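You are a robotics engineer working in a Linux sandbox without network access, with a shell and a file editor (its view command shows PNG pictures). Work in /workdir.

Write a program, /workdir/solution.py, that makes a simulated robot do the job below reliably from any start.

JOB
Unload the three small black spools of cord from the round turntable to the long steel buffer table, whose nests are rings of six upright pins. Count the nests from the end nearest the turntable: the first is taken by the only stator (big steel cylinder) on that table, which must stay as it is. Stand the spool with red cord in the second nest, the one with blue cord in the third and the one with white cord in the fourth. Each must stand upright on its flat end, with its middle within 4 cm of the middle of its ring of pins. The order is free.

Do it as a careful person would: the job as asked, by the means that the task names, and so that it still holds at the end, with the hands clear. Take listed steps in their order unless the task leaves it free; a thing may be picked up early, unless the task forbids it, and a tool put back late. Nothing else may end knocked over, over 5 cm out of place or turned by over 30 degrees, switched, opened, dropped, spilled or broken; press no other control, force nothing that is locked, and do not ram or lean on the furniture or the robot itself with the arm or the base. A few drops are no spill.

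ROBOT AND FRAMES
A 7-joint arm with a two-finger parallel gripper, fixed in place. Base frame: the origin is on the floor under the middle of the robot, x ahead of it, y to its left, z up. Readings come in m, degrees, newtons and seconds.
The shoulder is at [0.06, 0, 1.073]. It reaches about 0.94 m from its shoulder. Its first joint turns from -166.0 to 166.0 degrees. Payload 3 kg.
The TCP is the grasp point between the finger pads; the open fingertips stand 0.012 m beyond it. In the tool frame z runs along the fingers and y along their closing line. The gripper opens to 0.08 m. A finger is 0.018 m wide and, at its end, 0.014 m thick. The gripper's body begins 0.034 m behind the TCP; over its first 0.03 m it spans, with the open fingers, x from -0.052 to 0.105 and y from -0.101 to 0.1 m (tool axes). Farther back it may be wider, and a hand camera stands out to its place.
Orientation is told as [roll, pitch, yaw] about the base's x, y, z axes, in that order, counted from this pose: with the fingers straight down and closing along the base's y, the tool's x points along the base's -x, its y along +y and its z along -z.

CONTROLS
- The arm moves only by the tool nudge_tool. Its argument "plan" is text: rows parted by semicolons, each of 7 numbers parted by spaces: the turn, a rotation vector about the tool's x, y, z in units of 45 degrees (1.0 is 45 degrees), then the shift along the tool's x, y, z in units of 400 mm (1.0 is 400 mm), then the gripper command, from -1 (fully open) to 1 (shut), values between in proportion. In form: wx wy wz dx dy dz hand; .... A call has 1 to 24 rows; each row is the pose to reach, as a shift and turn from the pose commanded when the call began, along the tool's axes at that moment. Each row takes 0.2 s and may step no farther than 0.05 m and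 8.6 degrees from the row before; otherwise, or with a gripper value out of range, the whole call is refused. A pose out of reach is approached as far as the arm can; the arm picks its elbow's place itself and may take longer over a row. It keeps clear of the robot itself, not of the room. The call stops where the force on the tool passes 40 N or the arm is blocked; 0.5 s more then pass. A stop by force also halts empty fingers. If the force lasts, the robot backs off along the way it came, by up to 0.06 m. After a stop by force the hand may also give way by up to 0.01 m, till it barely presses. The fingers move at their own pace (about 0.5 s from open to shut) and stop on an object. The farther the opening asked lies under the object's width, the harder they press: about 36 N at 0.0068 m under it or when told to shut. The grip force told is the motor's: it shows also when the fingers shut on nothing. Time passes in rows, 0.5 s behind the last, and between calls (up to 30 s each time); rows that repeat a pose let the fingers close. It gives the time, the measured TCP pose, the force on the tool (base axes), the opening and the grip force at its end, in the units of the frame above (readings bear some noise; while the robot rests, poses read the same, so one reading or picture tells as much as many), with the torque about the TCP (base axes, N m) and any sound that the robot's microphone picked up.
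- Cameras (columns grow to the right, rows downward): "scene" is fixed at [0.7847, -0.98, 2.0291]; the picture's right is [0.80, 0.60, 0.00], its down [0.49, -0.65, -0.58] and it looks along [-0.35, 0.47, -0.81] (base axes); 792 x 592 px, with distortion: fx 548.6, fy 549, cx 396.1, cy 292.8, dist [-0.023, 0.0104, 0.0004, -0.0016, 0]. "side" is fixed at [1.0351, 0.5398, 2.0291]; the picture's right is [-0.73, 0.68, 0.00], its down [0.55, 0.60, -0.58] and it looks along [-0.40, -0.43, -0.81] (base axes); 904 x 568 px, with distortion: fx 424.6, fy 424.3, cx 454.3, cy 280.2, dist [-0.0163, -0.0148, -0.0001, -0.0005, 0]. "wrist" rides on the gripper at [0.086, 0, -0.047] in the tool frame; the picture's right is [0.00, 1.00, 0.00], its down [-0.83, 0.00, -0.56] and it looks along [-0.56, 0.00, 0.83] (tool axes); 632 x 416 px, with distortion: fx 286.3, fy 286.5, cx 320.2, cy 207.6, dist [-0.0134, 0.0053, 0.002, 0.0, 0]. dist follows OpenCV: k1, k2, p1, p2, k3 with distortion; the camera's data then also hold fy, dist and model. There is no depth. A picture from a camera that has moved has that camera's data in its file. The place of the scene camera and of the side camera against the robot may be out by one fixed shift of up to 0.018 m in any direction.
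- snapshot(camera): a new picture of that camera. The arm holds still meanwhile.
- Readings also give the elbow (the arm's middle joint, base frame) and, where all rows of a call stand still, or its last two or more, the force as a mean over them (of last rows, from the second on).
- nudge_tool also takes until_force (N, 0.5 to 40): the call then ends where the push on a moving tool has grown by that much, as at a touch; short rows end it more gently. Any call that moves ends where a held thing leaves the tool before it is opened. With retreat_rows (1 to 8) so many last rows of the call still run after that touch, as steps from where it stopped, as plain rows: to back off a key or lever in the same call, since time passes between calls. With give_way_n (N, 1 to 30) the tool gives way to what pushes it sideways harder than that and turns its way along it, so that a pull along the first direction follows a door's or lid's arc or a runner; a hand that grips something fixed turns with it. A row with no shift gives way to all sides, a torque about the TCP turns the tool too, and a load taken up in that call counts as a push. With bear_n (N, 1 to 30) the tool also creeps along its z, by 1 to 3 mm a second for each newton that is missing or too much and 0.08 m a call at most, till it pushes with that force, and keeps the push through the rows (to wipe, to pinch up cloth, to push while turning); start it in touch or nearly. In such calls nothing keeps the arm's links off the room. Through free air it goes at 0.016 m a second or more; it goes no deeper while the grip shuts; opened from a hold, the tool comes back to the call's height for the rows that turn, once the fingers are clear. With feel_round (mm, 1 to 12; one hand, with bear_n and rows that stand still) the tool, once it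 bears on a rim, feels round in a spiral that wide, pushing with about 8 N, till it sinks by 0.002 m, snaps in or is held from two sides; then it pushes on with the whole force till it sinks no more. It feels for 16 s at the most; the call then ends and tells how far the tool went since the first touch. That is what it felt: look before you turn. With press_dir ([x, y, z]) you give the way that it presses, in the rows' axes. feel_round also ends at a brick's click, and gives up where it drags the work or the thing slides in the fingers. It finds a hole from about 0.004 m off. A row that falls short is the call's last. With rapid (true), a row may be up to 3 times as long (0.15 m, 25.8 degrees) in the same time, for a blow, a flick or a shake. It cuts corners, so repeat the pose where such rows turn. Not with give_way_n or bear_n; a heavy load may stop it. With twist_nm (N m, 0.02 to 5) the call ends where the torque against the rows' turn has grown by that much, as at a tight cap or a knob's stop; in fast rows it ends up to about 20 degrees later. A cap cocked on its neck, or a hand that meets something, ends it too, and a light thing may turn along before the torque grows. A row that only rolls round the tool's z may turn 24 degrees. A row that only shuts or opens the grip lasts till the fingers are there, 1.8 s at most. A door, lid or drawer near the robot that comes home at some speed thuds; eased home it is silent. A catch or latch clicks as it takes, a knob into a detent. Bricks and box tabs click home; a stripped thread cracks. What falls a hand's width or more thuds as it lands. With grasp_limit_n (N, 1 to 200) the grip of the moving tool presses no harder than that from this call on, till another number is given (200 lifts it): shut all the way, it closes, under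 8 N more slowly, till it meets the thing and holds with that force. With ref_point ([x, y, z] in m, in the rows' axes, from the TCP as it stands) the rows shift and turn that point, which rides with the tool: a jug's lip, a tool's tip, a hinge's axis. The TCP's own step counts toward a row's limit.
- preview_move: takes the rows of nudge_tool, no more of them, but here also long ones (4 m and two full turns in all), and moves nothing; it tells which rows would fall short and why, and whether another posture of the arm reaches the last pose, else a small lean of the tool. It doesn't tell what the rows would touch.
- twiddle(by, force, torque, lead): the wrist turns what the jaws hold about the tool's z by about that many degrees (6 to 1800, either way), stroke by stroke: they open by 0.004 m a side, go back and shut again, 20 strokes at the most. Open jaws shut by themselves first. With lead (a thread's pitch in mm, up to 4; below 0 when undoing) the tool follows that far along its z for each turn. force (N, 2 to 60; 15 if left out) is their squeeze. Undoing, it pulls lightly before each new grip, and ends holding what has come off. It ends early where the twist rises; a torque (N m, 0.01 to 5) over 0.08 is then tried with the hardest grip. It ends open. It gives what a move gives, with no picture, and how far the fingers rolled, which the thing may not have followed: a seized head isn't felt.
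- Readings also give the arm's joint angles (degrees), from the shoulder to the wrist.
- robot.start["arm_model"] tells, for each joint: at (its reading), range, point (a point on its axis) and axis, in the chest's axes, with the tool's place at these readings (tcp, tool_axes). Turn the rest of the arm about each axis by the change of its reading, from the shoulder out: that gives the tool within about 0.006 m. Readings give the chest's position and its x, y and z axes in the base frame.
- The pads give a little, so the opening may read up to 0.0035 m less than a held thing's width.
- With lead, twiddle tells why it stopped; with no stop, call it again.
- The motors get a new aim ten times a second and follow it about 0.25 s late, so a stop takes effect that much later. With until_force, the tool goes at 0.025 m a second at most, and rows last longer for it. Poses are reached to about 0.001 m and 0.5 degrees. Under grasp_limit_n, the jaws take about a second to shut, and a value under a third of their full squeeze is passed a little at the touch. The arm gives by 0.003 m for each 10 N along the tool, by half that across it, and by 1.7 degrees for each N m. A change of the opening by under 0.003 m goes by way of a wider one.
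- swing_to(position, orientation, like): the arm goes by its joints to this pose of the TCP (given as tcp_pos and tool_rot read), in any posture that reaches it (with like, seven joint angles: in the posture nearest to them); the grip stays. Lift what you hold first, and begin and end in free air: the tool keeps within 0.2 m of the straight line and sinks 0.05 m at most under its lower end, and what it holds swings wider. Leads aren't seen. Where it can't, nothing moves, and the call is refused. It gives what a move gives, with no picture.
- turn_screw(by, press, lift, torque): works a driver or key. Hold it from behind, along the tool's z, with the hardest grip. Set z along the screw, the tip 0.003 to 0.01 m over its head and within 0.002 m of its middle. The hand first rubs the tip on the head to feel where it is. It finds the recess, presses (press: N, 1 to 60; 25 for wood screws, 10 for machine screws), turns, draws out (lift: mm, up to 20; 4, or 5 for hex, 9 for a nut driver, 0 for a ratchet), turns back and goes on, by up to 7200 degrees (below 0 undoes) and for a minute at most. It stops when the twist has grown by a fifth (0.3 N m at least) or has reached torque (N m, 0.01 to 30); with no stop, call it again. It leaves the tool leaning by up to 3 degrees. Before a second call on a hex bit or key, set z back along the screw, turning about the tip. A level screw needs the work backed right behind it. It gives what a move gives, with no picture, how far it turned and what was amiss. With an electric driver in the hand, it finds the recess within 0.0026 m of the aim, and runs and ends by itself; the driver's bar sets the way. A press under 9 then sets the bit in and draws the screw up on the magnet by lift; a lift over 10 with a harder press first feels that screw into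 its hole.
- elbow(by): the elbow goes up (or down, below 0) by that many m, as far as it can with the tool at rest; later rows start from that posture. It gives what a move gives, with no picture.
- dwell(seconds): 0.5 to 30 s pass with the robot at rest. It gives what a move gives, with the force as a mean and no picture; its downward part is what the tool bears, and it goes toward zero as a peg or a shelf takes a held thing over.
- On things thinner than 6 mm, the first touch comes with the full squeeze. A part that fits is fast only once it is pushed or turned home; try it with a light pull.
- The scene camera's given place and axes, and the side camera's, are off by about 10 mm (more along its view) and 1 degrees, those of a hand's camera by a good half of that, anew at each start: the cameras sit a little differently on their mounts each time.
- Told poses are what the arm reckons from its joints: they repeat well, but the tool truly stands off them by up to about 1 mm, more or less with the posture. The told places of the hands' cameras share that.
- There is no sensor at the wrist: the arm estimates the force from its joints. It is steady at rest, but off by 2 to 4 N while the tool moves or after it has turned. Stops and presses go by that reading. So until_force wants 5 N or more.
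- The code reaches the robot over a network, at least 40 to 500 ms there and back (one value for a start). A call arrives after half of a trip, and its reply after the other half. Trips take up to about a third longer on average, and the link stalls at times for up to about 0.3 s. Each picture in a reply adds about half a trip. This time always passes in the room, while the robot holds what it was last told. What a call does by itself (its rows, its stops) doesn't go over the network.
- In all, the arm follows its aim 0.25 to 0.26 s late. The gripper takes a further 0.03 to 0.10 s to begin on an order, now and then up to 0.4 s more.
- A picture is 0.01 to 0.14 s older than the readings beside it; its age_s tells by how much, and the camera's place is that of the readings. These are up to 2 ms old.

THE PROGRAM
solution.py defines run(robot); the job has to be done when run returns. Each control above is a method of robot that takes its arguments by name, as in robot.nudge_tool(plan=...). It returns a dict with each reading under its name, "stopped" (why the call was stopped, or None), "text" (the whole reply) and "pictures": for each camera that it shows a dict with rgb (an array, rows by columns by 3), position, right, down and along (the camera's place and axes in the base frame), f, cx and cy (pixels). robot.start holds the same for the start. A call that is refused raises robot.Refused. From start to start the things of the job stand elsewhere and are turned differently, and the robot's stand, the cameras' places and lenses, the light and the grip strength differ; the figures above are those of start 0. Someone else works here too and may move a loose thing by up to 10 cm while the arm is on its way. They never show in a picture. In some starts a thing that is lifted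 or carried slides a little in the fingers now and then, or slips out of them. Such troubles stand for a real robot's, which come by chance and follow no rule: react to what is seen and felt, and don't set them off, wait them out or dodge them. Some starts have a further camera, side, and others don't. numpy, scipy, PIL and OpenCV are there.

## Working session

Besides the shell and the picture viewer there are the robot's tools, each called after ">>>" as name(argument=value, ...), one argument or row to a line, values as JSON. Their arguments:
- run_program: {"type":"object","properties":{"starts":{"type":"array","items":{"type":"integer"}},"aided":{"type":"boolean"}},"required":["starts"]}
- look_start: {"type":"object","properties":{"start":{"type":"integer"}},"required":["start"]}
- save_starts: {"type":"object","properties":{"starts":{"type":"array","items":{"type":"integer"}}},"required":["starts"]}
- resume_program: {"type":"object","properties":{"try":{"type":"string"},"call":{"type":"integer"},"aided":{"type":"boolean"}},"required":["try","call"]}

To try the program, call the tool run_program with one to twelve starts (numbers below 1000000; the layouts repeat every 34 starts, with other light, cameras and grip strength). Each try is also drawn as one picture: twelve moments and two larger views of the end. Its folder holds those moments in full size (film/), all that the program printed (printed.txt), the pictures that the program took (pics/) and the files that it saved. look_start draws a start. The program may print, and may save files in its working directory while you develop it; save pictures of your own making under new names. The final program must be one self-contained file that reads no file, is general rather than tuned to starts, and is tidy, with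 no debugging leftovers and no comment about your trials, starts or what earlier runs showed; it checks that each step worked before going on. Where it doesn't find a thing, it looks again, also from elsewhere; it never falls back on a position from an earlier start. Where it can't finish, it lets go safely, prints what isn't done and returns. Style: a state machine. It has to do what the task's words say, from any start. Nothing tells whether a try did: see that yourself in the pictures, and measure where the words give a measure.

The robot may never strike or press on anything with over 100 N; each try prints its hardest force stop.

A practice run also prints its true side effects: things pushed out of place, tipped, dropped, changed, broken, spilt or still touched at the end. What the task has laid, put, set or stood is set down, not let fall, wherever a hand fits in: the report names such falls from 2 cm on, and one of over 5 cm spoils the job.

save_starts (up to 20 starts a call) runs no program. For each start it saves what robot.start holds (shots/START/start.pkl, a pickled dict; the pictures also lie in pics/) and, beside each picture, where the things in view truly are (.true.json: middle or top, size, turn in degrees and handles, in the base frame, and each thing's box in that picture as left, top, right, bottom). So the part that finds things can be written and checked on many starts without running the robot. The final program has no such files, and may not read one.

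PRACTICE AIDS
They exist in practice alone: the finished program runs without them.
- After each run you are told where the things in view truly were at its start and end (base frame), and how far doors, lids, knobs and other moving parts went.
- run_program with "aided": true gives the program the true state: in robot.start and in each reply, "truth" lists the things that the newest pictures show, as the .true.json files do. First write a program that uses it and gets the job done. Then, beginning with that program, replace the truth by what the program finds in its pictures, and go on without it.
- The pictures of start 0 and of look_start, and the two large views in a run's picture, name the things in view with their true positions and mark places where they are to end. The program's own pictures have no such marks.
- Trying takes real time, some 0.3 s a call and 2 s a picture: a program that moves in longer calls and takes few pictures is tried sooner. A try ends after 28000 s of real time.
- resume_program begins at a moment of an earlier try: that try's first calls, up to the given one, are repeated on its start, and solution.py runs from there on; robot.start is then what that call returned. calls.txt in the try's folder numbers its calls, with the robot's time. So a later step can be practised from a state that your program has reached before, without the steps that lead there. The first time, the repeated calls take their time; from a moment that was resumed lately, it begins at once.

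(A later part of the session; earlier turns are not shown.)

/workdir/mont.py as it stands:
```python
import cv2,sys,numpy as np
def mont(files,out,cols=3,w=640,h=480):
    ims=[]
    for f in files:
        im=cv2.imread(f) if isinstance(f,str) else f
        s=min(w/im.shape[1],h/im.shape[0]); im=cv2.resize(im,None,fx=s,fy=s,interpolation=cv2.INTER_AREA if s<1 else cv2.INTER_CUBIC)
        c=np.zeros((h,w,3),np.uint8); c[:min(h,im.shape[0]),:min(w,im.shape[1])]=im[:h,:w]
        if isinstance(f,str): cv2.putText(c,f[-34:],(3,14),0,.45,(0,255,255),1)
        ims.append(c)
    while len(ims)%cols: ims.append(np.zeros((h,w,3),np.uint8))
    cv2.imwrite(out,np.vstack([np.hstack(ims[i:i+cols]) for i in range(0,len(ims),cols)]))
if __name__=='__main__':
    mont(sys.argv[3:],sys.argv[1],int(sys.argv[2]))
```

View /workdir/v/m1.png

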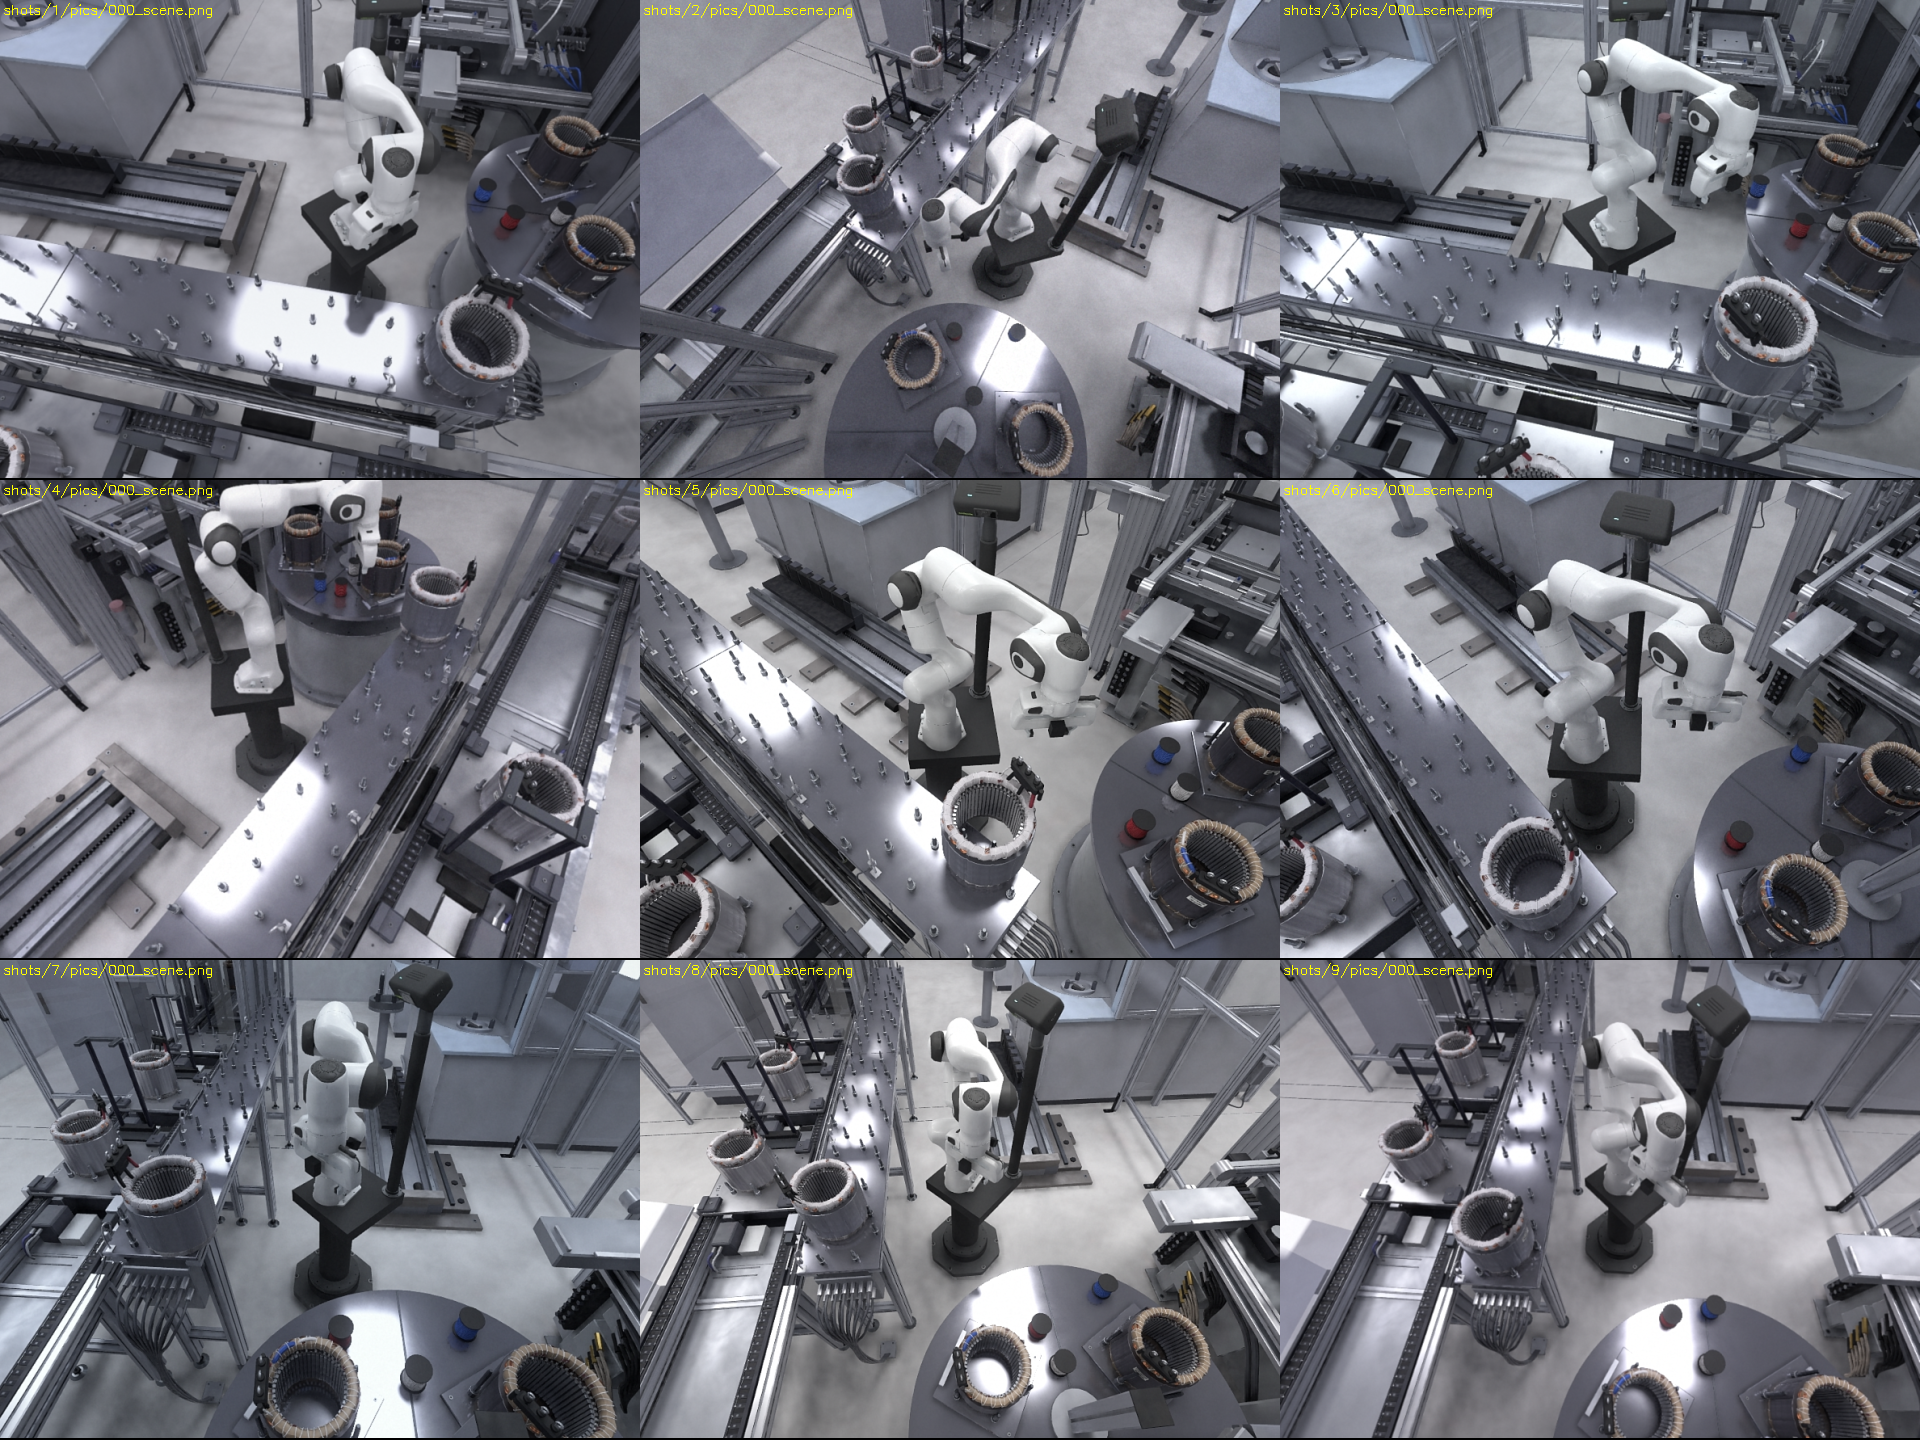

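View /workdir/v/m2.png

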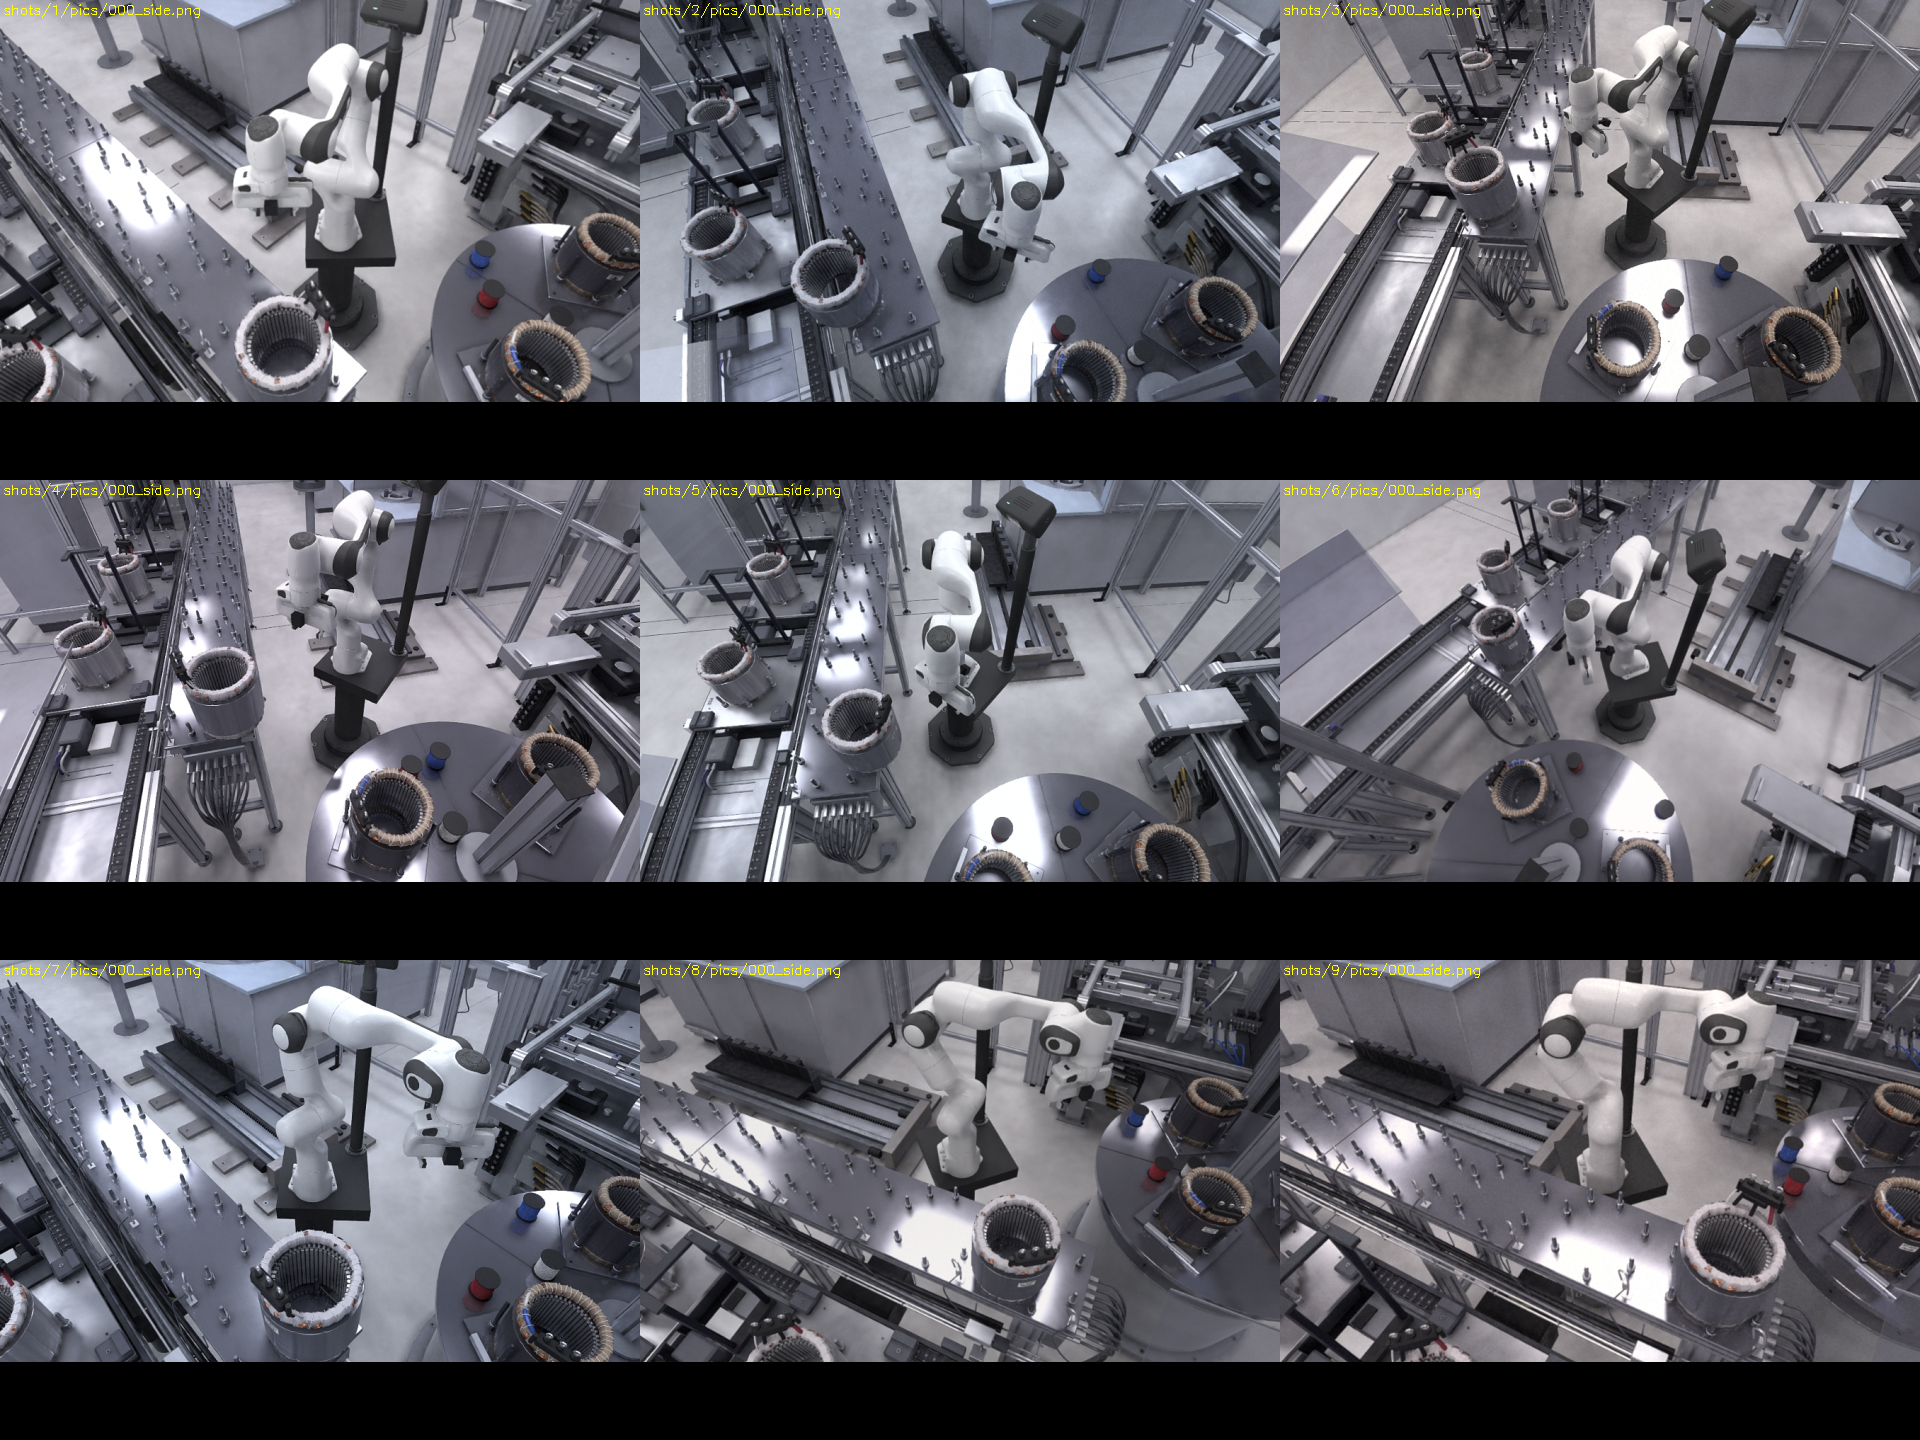

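>>> save_starts(
  starts=[20,21,22,23,24,25,26,27,28,29,30,31,32,33,34,35,36,37,38,39],
)

```text
shots/20: start.pkl, pics/000_scene.true.json, pics/000_wrist.true.json, pics/000_side.true.json
shots/21: start.pkl, pics/000_scene.true.json, pics/000_wrist.true.json, pics/000_side.true.json
shots/22: start.pkl, pics/000_scene.true.json, pics/000_wrist.true.json, pics/000_side.true.json
shots/23: start.pkl, pics/000_scene.true.json, pics/000_wrist.true.json, pics/000_side.true.json
shots/24: start.pkl, pics/000_scene.true.json, pics/000_wrist.true.json, pics/000_side.true.json
shots/25: start.pkl, pics/000_scene.true.json, pics/000_wrist.true.json, pics/000_side.true.json
shots/26: start.pkl, pics/000_scene.true.json, pics/000_wrist.true.json, pics/000_side.true.json
shots/27: start.pkl, pics/000_scene.true.json, pics/000_wrist.true.json, pics/000_side.true.json
shots/28: start.pkl, pics/000_scene.true.json, pics/000_wrist.true.json, pics/000_side.true.json
shots/29: start.pkl, pics/000_scene.true.json, pics/000_wrist.true.json, pics/000_side.true.json
shots/30: start.pkl, pics/000_scene.true.json, pics/000_wrist.true.json, pics/000_side.true.json
shots/31: start.pkl, pics/000_scene.true.json, pics/000_wrist.true.json, pics/000_side.true.json
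shots/32: start.pkl, pics/000_scene.true.json, pics/000_wrist.true.json, pics/000_side.true.json
shots/33: start.pkl, pics/000_scene.true.json, pics/000_wrist.true.json, pics/000_side.true.json
shots/34: start.pkl, pics/000_scene.true.json, pics/000_wrist.true.json, pics/000_side.true.json
shots/35: start.pkl, pics/000_scene.true.json, pics/000_wrist.true.json, pics/000_side.true.json
shots/36: start.pkl, pics/000_scene.true.json, pics/000_wrist.true.json, pics/000_side.true.json
shots/37: start.pkl, pics/000_scene.true.json, pics/000_wrist.true.json, pics/000_side.true.json
shots/38: start.pkl, pics/000_scene.true.json, pics/000_wrist.true.json, pics/000_side.true.json
shots/39: start.pkl, pics/000_scene.true.json, pics/000_wrist.true.json, pics/000_side.true.json
```

```bash
cd /workdir; cat > dump.py <<'E'
import pickle,json,glob,sys,numpy as np
np.set_printoptions(precision=3,suppress=True,linewidth=200)
for i in sorted(int(p.split('/')[1]) for p in glob.glob('shots/*')):
    s=pickle.load(open(f'shots/{i}/start.pkl','rb'))
    t=json.load(open(f'shots/{i}/pics/000_scene.true.json'))['things']
    n=[x for x in t if 'second' in x['name']][0]; o=np.array(n['top'][:2]); a=np.radians(n['yaw']); R=np.array([[np.cos(a),np.sin(a)],[-np.sin(a),np.cos(a)]])
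    sp=[np.array(x['centre'][:2]) for x in t if 'spool' in x['name']]
    st=[x for x in t if 'stator' in x['name']][0]
    print(i,len(s['pictures']),o,n['yaw'],'base',R@(-o),'sp',*[R@(p-o) for p in sp],'r',np.array([np.hypot(p[0]-.06,p[1]) for p in sp]),'st',R@(np.array(st['centre'][:2])-o),st['yaw'])
E
python3 dump.py
```

```text
0 3 [ 0.666 -0.44 ] 45.0 base [-0.16   0.782] sp [0.571 0.549] [0.556 0.728] [0.771 0.683] r [0.715 0.674 0.89 ] st [ 0.226 -0.022] 138.0
1 3 [ 0.454 -0.369] 45.0 base [-0.06   0.582] sp [0.55  0.656] [0.45  0.777] [0.747 0.714] r [0.58  0.525 0.784] st [0.305 0.001] 33.0
2 3 [ 0.454 -0.298] 45.0 base [-0.11   0.532] sp [0.579 0.537] [0.444 0.778] [0.752 0.734] r [0.649 0.588 0.856] st [ 0.26  -0.114] 61.0
3 3 [ 0.525 -0.298] 45.0 base [-0.161  0.582] sp [0.585 0.653] [0.437 0.874] [0.738 0.721] r [0.712 0.648 0.875] st [ 0.282 -0.067] 176.0
4 3 [ 0.525 -0.369] 45.0 base [-0.11   0.632] sp [0.59  0.622] [0.561 0.737] [0.798 0.668] r [0.658 0.646 0.869] st [0.357 0.073] -118.0
5 3 [ 0.489 -0.192] 45.0 base [-0.21   0.482] sp [0.576 0.537] [0.525 0.856] [0.631 0.754] r [0.75  0.809 0.859] st [0.285 0.114] 28.0
6 3 [ 0.419 -0.263] 45.0 base [-0.11   0.482] sp [0.544 0.555] [0.501 0.975] [0.746 0.723] r [0.622 0.781 0.862] st [0.305 0.001] 33.0
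7 3 [ 0.489 -0.263] 45.0 base [-0.16   0.532] sp [0.559 0.542] [0.515 0.909] [0.66  0.738] r [0.679 0.759 0.817] st [0.349 0.066] -133.0
8 3 [ 0.454 -0.228] 45.0 base [-0.16   0.482] sp [0.629 0.664] [0.508 0.936] [0.746 0.712] r [0.779 0.798 0.905] st [ 0.232 -0.02 ] -100.0
9 3 [ 0.454 -0.157] 45.0 base [-0.21   0.432] sp [0.469 0.589] [0.429 0.743] [0.61  0.715] r [0.667 0.694 0.843] st [0.305 0.001] 33.0
10 3 [ 0.454 -0.228] 45.0 base [-0.16   0.482] sp [0.549 0.683] [0.506 0.954] [0.699 0.73 ] r [0.709 0.808 0.866] st [0.305 0.001] 33.0
11 3 [ 0.454 -0.369] 45.0 base [-0.06   0.582] sp [0.541 0.545] [0.438 0.789] [0.742 0.704] r [0.559 0.52  0.777] st [0.305 0.001] 33.0
12 3 [ 0.454 -0.298] 45.0 base [-0.11   0.532] sp [0.59  0.622] [0.532 0.832] [0.728 0.709] r [0.671 0.691 0.826] st [ 0.273 -0.11 ] -132.0
13 3 [ 0.454 -0.298] 45.0 base [-0.11   0.532] sp [0.584 0.552] [0.458 0.829] [0.759 0.764] r [0.655 0.626 0.871] st [ 0.226 -0.024] 36.0
14 3 [ 0.454 -0.228] 45.0 base [-0.16   0.482] sp [0.496 0.533] [0.463 0.894] [0.668 0.738] r [0.621 0.737 0.84 ] st [0.387 0.012] -86.0
15 3 [ 0.454 -0.298] 45.0 base [-0.11   0.532] sp [0.52 0.6 ] [0.436 0.771] [0.69  0.713] r [0.599 0.578 0.79 ] st [0.233 0.033] -74.0
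16 3 [ 0.419 -0.263] 45.0 base [-0.11   0.482] sp [0.544 0.495] [0.529 0.914] [0.741 0.721] r [0.615 0.762 0.856] st [0.413 0.014] 33.0
17 3 [ 0.525 -0.369] 45.0 base [-0.11   0.632] sp [0.576 0.659] [0.452 0.795] [0.78  0.705] r [0.647 0.559 0.856] st [0.223 0.035] -84.0
18 3 [ 0.525 -0.228] 45.0 base [-0.21   0.532] sp [0.585 0.602] [0.534 0.948] [0.625 0.748] r [0.761 0.838 0.834] st [ 0.278 -0.087] 103.0
19 3 [ 0.525 -0.369] 45.0 base [-0.11   0.632] sp [0.572 0.517] [0.483 0.779] [0.769 0.742] r [0.644 0.582 0.85 ] st [ 0.218 -0.026] -41.0
20 3 [ 0.454 -0.298] 45.0 base [-0.11   0.532] sp [0.573 0.648] [0.53 0.75] [0.754 0.723] r [0.661 0.652 0.855] st [ 0.28  -0.091] -150.0
21 3 [ 0.525 -0.369] 45.0 base [-0.11   0.632] sp [0.577 0.557] [0.45  0.759] [0.701 0.727] r [0.646 0.545 0.781] st [ 0.231 -0.022] -85.0
22 3 [ 0.419 -0.263] 45.0 base [-0.11   0.482] sp [0.59  0.622] [0.497 0.859] [0.753 0.742] r [0.682 0.704 0.875] st [0.284 0.114] 117.0
23 3 [ 0.525 -0.298] 45.0 base [-0.161  0.582] sp [0.595 0.653] [0.489 0.899] [0.742 0.728] r [0.722 0.705 0.88 ] st [0.225 0.034] -167.0
24 3 [ 0.525 -0.369] 45.0 base [-0.11   0.632] sp [0.592 0.664] [0.442 0.803] [0.708 0.752] r [0.664 0.552 0.792] st [0.233 0.033] -81.0
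25 3 [ 0.489 -0.263] 45.0 base [-0.16   0.532] sp [0.631 0.643] [0.53  0.888] [0.724 0.694] r [0.764 0.761 0.866] st [0.285 0.097] 177.0
26 3 [ 0.454 -0.369] 45.0 base [-0.06   0.582] sp [0.579 0.595] [0.475 0.757] [0.625 0.734] r [0.599 0.539 0.672] st [0.354 0.068] 88.0
27 3 [ 0.419 -0.192] 45.0 base [-0.161  0.432] sp [0.576 0.524] [0.535 0.94 ] [0.684 0.741] r [0.707 0.854 0.876] st [ 0.303 -0.006] 16.0
28 3 [ 0.454 -0.228] 45.0 base [-0.16   0.482] sp [0.593 0.679] [0.476 0.873] [0.721 0.733] r [0.749 0.735 0.888] st [0.425 0.011] 62.0
29 3 [ 0.454 -0.298] 45.0 base [-0.11   0.532] sp [0.607 0.658] [0.453 0.8  ] [0.733 0.704] r [0.695 0.606 0.829] st [0.288 0.121] -156.0
30 3 [ 0.454 -0.228] 45.0 base [-0.16   0.482] sp [0.594 0.662] [0.515 0.9  ] [0.658 0.769] r [0.745 0.783 0.843] st [0.228 0.04 ] 78.0
31 3 [ 0.454 -0.369] 45.0 base [-0.06   0.582] sp [0.53 0.48] [0.489 0.857] [0.752 0.743] r [0.551 0.598 0.796] st [0.296 0.107] 43.0
32 3 [ 0.454 -0.228] 45.0 base [-0.16   0.482] sp [0.579 0.602] [0.493 0.794] [0.66  0.738] r [0.715 0.706 0.833] st [0.305 0.001] 33.0
33 3 [ 0.454 -0.228] 45.0 base [-0.16   0.482] sp [0.534 0.49 ] [0.493 0.872] [0.661 0.738] r [0.653 0.748 0.833] st [ 0.27  -0.109] 179.0
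34 3 [ 0.666 -0.44 ] 45.0 base [-0.16   0.782] sp [0.571 0.549] [0.556 0.728] [0.771 0.683] r [0.715 0.673 0.89 ] st [ 0.226 -0.022] 139.0
35 3 [ 0.454 -0.369] 45.0 base [-0.06   0.582] sp [0.55  0.656] [0.45  0.776] [0.747 0.714] r [0.58  0.524 0.784] st [0.305 0.001] 33.0
36 3 [ 0.454 -0.298] 45.0 base [-0.11   0.532] sp [0.579 0.537] [0.445 0.777] [0.753 0.733] r [0.649 0.588 0.856] st [ 0.26  -0.114] 61.0
37 3 [ 0.525 -0.299] 45.0 base [-0.16   0.583] sp [0.585 0.653] [0.438 0.874] [0.74  0.721] r [0.712 0.648 0.876] st [ 0.283 -0.066] 176.0
38 3 [ 0.525 -0.369] 45.0 base [-0.11   0.632] sp [0.59  0.622] [0.561 0.737] [0.798 0.668] r [0.658 0.646 0.87 ] st [0.357 0.073] -118.0
39 3 [ 0.489 -0.192] 45.0 base [-0.21   0.482] sp [0.576 0.537] [0.525 0.856] [0.631 0.754] r [0.75  0.809 0.859] st [0.285 0.114] 28.0
```

```bash
cd /workdir; cat > geo.py <<'E'
import numpy as np, cv2, pickle, json
np.set_printoptions(precision=4,suppress=True,linewidth=200)
def K(p): return np.array([[p['f'],0,p['cx']],[0,p.get('fy',p['f']),p['cy']],[0,0,1.]])
def Rc(p): return np.array([p['right'],p['down'],p['along']],float)
def proj(p,X):
    c=(np.asarray(X,float)-p['position'])@Rc(p).T
    x,y=c[...,0]/c[...,2],c[...,1]/c[...,2]; k1,k2,p1,p2,k3=p['dist']; r2=x*x+y*y
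    d=1+k1*r2+k2*r2*r2
    xd=x*d+2*p1*x*y+p2*(r2+2*x*x); yd=y*d+p1*(r2+2*y*y)+2*p2*x*y
    return np.stack([p['f']*xd+p['cx'],p['fy']*yd+p['cy']],-1)
def ray(p,uv):
    n=cv2.undistortPoints(np.asarray(uv,float).reshape(-1,1,2),K(p),np.array(p['dist'],float)).reshape(-1,2)
    d=np.c_[n,np.ones(len(n))]@Rc(p); return d/np.linalg.norm(d,axis=1,keepdims=True)
def tri(obs):
    A=np.zeros((3,3));b=np.zeros(3)
    for p,uv in obs:
        d=ray(p,uv)[0];M=np.eye(3)-np.outer(d,d);A+=M;b+=M@np.array(p['position'])
    return np.linalg.solve(A,b)
def load(i):
    s=pickle.load(open(f'shots/{i}/start.pkl','rb'))
    t=json.load(open(f'shots/{i}/pics/000_scene.true.json'))['things']
    o=np.array([x for x in t if 'second' in x['name']][0]['top']);o[2]=0
    return s,t,o
c=np.sqrt(.5); RR=np.array([[c,-c,0],[c,c,0],[0,0,1]])
def toroom(X,o): return (np.asarray(X)-o)@RR
def tobase(U,o): return np.asarray(U)@RR.T+o
def ortho(p,o,z,u0,u1,v0,v1,res=0.002):
    u,v=np.meshgrid(np.arange(u0,u1,res),np.arange(v1,v0,-res))
    uv=proj(p,tobase(np.stack([u,v,np.full_like(u,z)],-1),o)).astype(np.float32)
    return cv2.remap(np.ascontiguousarray(p['rgb'][...,::-1]),uv[...,0],uv[...,1],cv2.INTER_CUBIC)
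E
python3 - <<'E'
from geo import *
from mont import mont
s,t,o=load(0);P=s['pictures']
print(toroom(tri([(P['side'],(480,478)),(P['scene'],(730,191))]),o))
print(toroom(tri([(P['side'],(706,480)),(P['scene'],(647,84))]),o))
ims=[]
for z in (0.8,1.04):
    st=[]
    for i in range(40):
        s,t,o=load(i)
        for c in('scene','side'):
            im=ortho(s['pictures'][c],o,z,-1.0,1.6,-0.5,1.6,0.003).astype(np.float32); im[im.sum(2)==0]=np.nan; st.append(im.astype(np.float16))
    m=np.nan_to_num(np.nanmean(np.array(st),0,dtype=np.float32)).astype(np.uint8)
    ims.append(m)
cv2.imwrite('v/a.png',np.hstack(ims))
s,t,o=load(6); a=s['pictures']['scene']['rgb'][130:592,400:792,::-1]
s,t,o=load(7); b=s['pictures']['side']['rgb'][80:568,500:904,::-1]
mont([a,b],'v/b.png',2,900,1000)
E
```

```text
[0.755  0.485  0.9919]
[0.7416 1.0053 0.9798]
```

View /workdir/v/a.png

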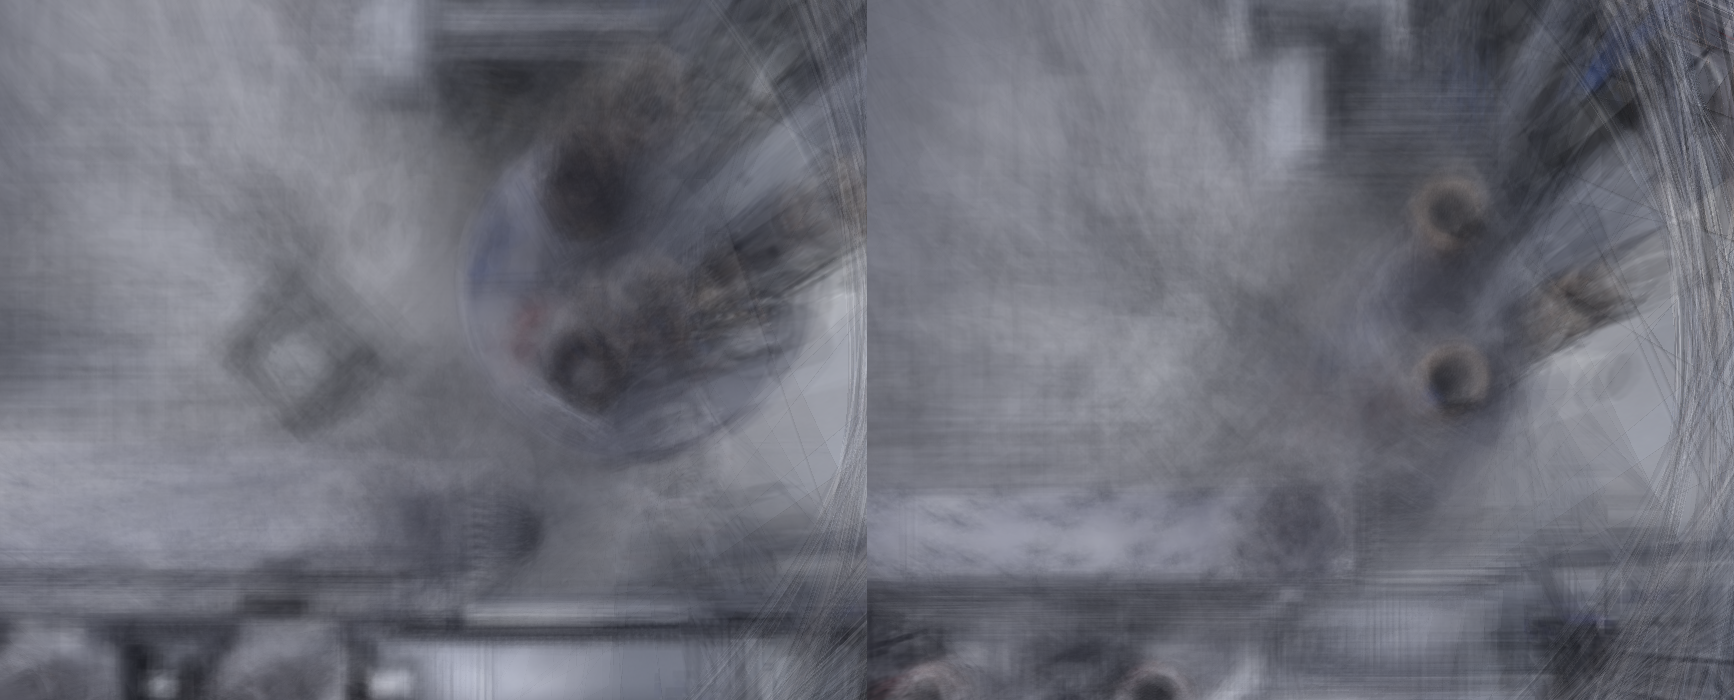

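View /workdir/v/b.png

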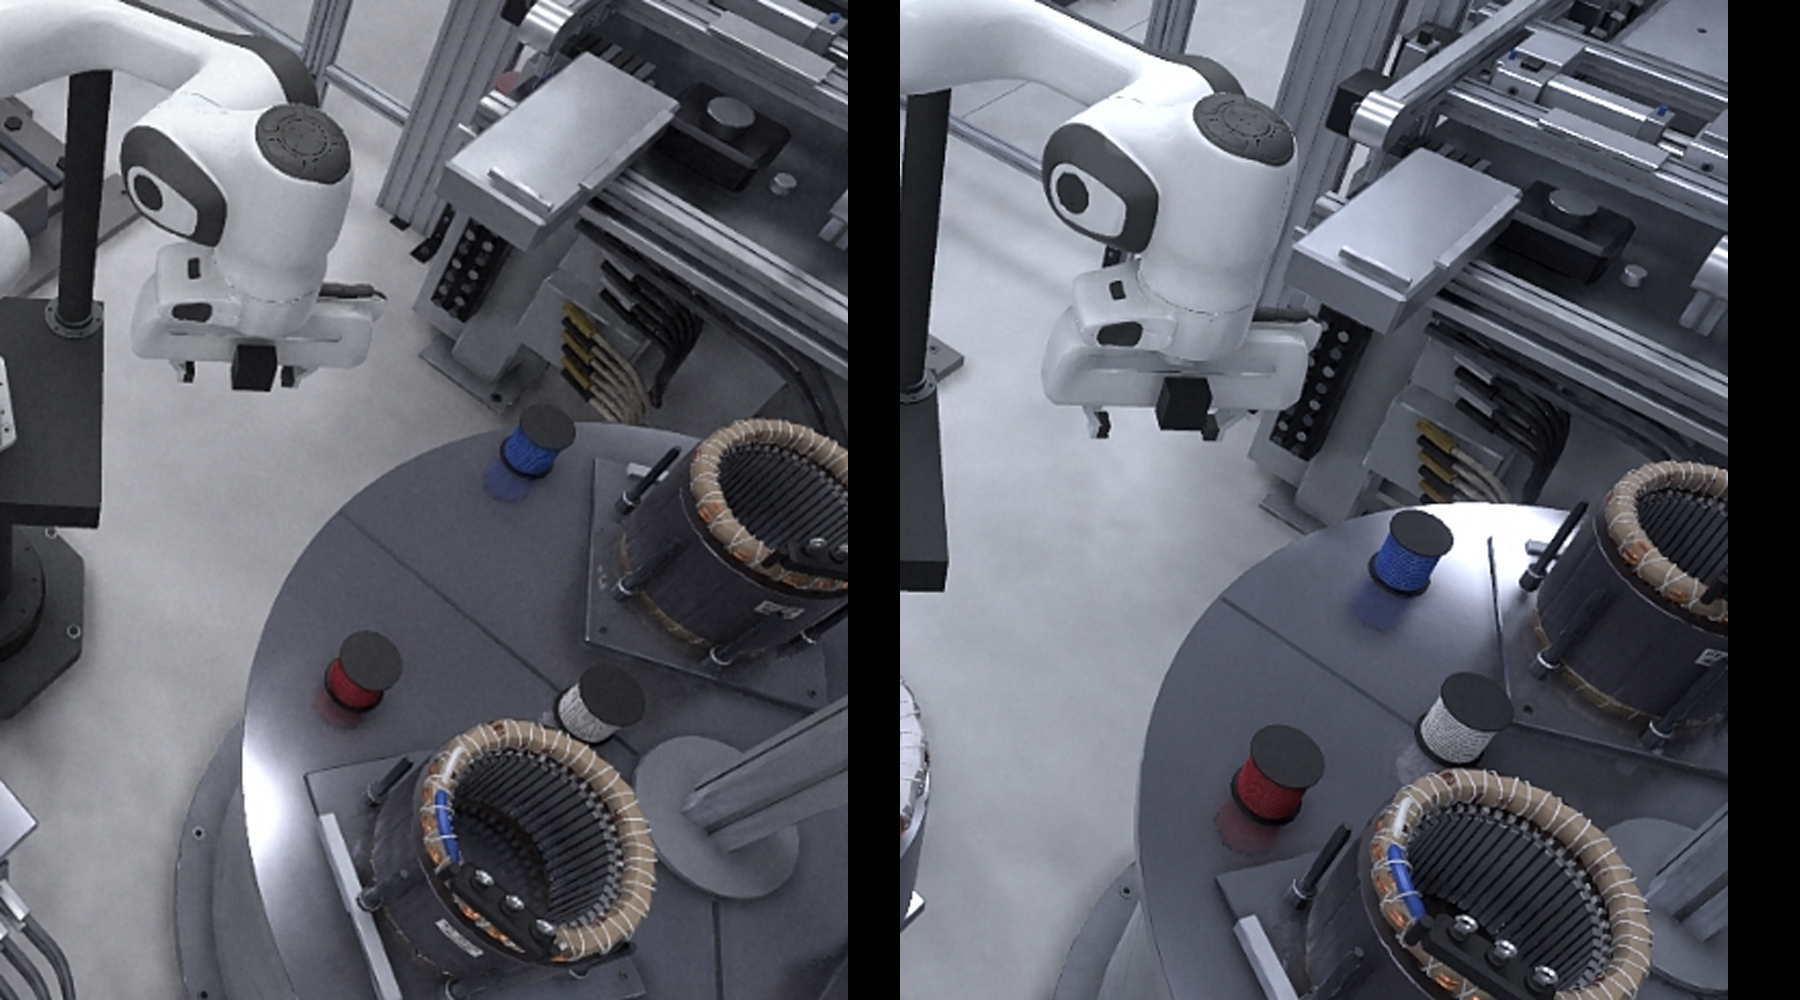

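```bash
cd /workdir; cat > solution.py <<'E'
import numpy as np, pickle
from scipy.spatial.transform import Rotation as Rot, Slerp
R0=np.diag([-1.,1,-1])
def pose(r): return np.array(r['tcp_pos']),Rot.from_euler('xyz',r['tool_rot'],degrees=True).as_matrix()@R0
def ori(yaw,tilt=0,spin=0): return Rot.from_euler('ZYZ',[yaw,-tilt,spin],degrees=True).as_matrix()@R0
c=np.sqrt(.5); RR=np.array([[c,-c,0],[c,c,0],[0,0,1]])
def run(robot):
    last=[robot.start]; log=[]
    o=np.array([x for x in robot.start['truth'] if 'second' in x['name']][0]['top']);o[2]=0
    def go(p,R,h=-1):
        p0,Ra=pose(last[0]); d=Ra.T@(p-p0); w=Rot.from_matrix(Ra.T@R).as_rotvec(degrees=True)
        n=int(max(np.linalg.norm(d)/.045,np.linalg.norm(w)/8))+1
        rows=['%.5f '*7%(*(w*k/n/45),*(d*k/n/.4),h) for k in range(1,n+1)]
        r=robot.nudge_tool(plan=';'.join(rows)); last[0]=r
        print(np.round(p,4),r['text'].replace('\n',' | '),list(r['pictures']))
        return r
    def snap():
        r=robot.snapshot(camera='wrist'); log.append(r)
    def room(u,v,z): return RR@np.array([u,v,z])+o
    log.append(robot.start)
    p,R=pose(last[0]); p[2]=1.40; r=go(p,R); print(r.keys())
    for u,v,z,yaw,tilt in [(0,.27,1.4,-45,0),(-.3,.27,1.4,-45,0),(-.55,.25,1.35,-45,0),(-.55,.15,1.2,-45,0),(-.3,.15,1.2,-45,0),(-.05,.15,1.2,-45,0),(-.15,0.05,1.2,10,0),(-.2,0.05,1.2,-90,0),(-.3,.1,1.3,-45,-25),(0,.2,1.42,0,0),(.2,.25,1.45,-45,0),(.3,.55,1.4,45,0),(.4,.7,1.3,55,0),(.4,.7,1.15,55,0),(.5,.55,1.2,65,0),(.45,.9,1.2,35,0),(.3,.7,1.0,55,25),(.3,.7,1.2,55,35),(.3,.8,1.2,110,20),(.45,.777,.93,66,0),(.45,.777,.93,126,0),(.45,.777,.93,6,0)]:
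        go(room(u,v,z),ori(yaw,tilt)); snap()
    print(log[-1]['text'])
    print(robot.preview_move(plan='0 0 0 -1 0 0 -1; 0 0 0 -2 0 0 -1'))
    print(robot.preview_move(plan='0 0 0 0 0 -0.3 -1'))
    go(room(.45,.777,1.1),ori(60,0))
    for h in (-.5,0,.5,1,-1):
        go(room(.35,.777,1.1),ori(60,0),h); go(room(.35,.777,1.1),ori(60,0),h);snap()
    pickle.dump(log,open('log.pkl','wb'))
E
```

```text
(no output)
```

>>> run_program(
  starts=[1],
  aided=true,
)

```text
start 1: the program ran to its end; ended at 88 s after 63 calls; force stops 0; side effects: none; picture: runs/003_start1/film.png
truly, at the start (base frame, m): lacing cord spool middle [0.379, 0.484, 0.839], turned 161.0 degrees; buffer table second nest top [0.454, -0.369, 1.0], turned 45.0 degrees; lacing cord spool middle [0.223, 0.499, 0.839], turned -153.0 degrees; buffer table third nest top [0.238, -0.585, 1.0], turned 45.0 degrees; lacing cord spool middle [0.477, 0.664, 0.839], turned -179.0 degrees; buffer table fourth nest top [0.023, -0.8, 1.0], turned 45.0 degrees; stator middle [0.669, -0.153, 1.152], turned 33.0 degrees
truly, at the end (base frame, m): lacing cord spool middle [0.379, 0.484, 0.839], turned 161.0 degrees; buffer table second nest top [0.454, -0.369, 1.0], turned 45.0 degrees; lacing cord spool middle [0.223, 0.499, 0.839], turned -153.0 degrees; buffer table third nest top [0.238, -0.585, 1.0], turned 45.0 degrees; lacing cord spool middle [0.477, 0.664, 0.839], turned -179.0 degrees; buffer table fourth nest top [0.023, -0.8, 1.0], turned 45.0 degrees; stator middle [0.669, -0.153, 1.152], turned 33.0 degrees
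396] | joints allow a turn about the tool's z of: [120.0, -230.0] | chest position: [0.0001, -0.0001, 1.0731] | chest axes: [[1.0, 0.0, 0.0], [0.0, 1.0, 0.0], [0.0, 0.0, 1.0]] []
[0.1521 0.4279 1.1   ] time_s: 80.6 | tcp_pos: [0.152, 0.428, 1.0994] | tool_rot: [0.0, -0.1, 60.3] | ft_force: [0.8, 0.5, 1.0] | torque: [-0.5, 0.16, 0.48] | finger_gap: 0.0199 | grasp_force: 0.0 | joint angles: [60.7, -21.1, 15.7, 135.9, 6.2, 64.7, 12.4] | elbow: [0.0209, -0.024, 1.396] | joints allow a turn about the tool's z of: [120.0, -230.0] | chest position: [0.0001, -0.0001, 1.0731] | chest axes: [[1.0, 0.0, 0.0], [0.0, 1.0, 0.0], [0.0, 0.0, 1.0]] []
[0.1521 0.4279 1.1   ] time_s: 82.7 | tcp_pos: [0.1523, 0.4281, 1.1007] | tool_rot: [0.0, 0.4, 59.8] | ft_force: [1.2, 0.3, 0.8] | torque: [-0.41, 0.42, 0.47] | finger_gap: 0.0 | grasp_force: 19.3 | joint angles: [60.6, -20.9, 15.7, 135.4, 6.3, 65.4, 12.9] | elbow: [0.0219, -0.023, 1.3969] | joints allow a turn about the tool's z of: [120.0, -230.0] | chest position: [0.0001, -0.0001, 1.0731] | chest axes: [[1.0, 0.0, 0.0], [0.0, 1.0, 0.0], [0.0, 0.0, 1.0]] []
[0.1521 0.4279 1.1   ] time_s: 83.8 | tcp_pos: [0.1521, 0.4278, 1.0998] | tool_rot: [0.0, -0.1, 59.8] | ft_force: [1.9, 0.5, 1.4] | torque: [-0.37, 0.32, 0.41] | finger_gap: 0.0 | grasp_force: 19.4 | joint angles: [60.6, -21.2, 15.8, 135.8, 6.2, 64.7, 12.9] | elbow: [0.021, -0.024, 1.396] | joints allow a turn about the tool's z of: [120.0, -230.0] | chest position: [0.0001, -0.0001, 1.0731] | chest axes: [[1.0, 0.0, 0.0], [0.0, 1.0, 0.0], [0.0, 0.0, 1.0]] []
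[0.1521 0.4279 1.1   ] time_s: 85.8 | tcp_pos: [0.1521, 0.4278, 1.1001] | tool_rot: [0.0, -0.1, 60.2] | ft_force: [1.4, 0.1, 1.7] | torque: [-0.39, 0.28, 0.49] | finger_gap: 0.08 | grasp_force: 0.2 | joint angles: [60.7, -21.2, 15.7, 135.8, 6.2, 64.7, 12.5] | elbow: [0.021, -0.024, 1.396] | joints allow a turn about the tool's z of: [120.0, -230.0] | chest position: [0.0001, -0.0001, 1.0731] | chest axes: [[1.0, 0.0, 0.0], [0.0, 1.0, 0.0], [0.0, 0.0, 1.0]] []
[0.1521 0.4279 1.1   ] time_s: 87.0 | tcp_pos: [0.1521, 0.4278, 1.1001] | tool_rot: [0.0, -0.1, 60.2] | ft_force: [1.5, 0.3, 1.6] | torque: [-0.38, 0.29, 0.51] | finger_gap: 0.08 | grasp_force: 0.1 | joint angles: [60.7, -21.2, 15.7, 135.8, 6.2, 64.7, 12.5] | elbow: [0.021, -0.024, 1.396] | joints allow a turn about the tool's z of: [120.0, -230.0] | chest position: [0.0001, -0.0001, 1.0731] | chest axes: [[1.0, 0.0, 0.0], [0.0, 1.0, 0.0], [0.0, 0.0, 1.0]] []
```

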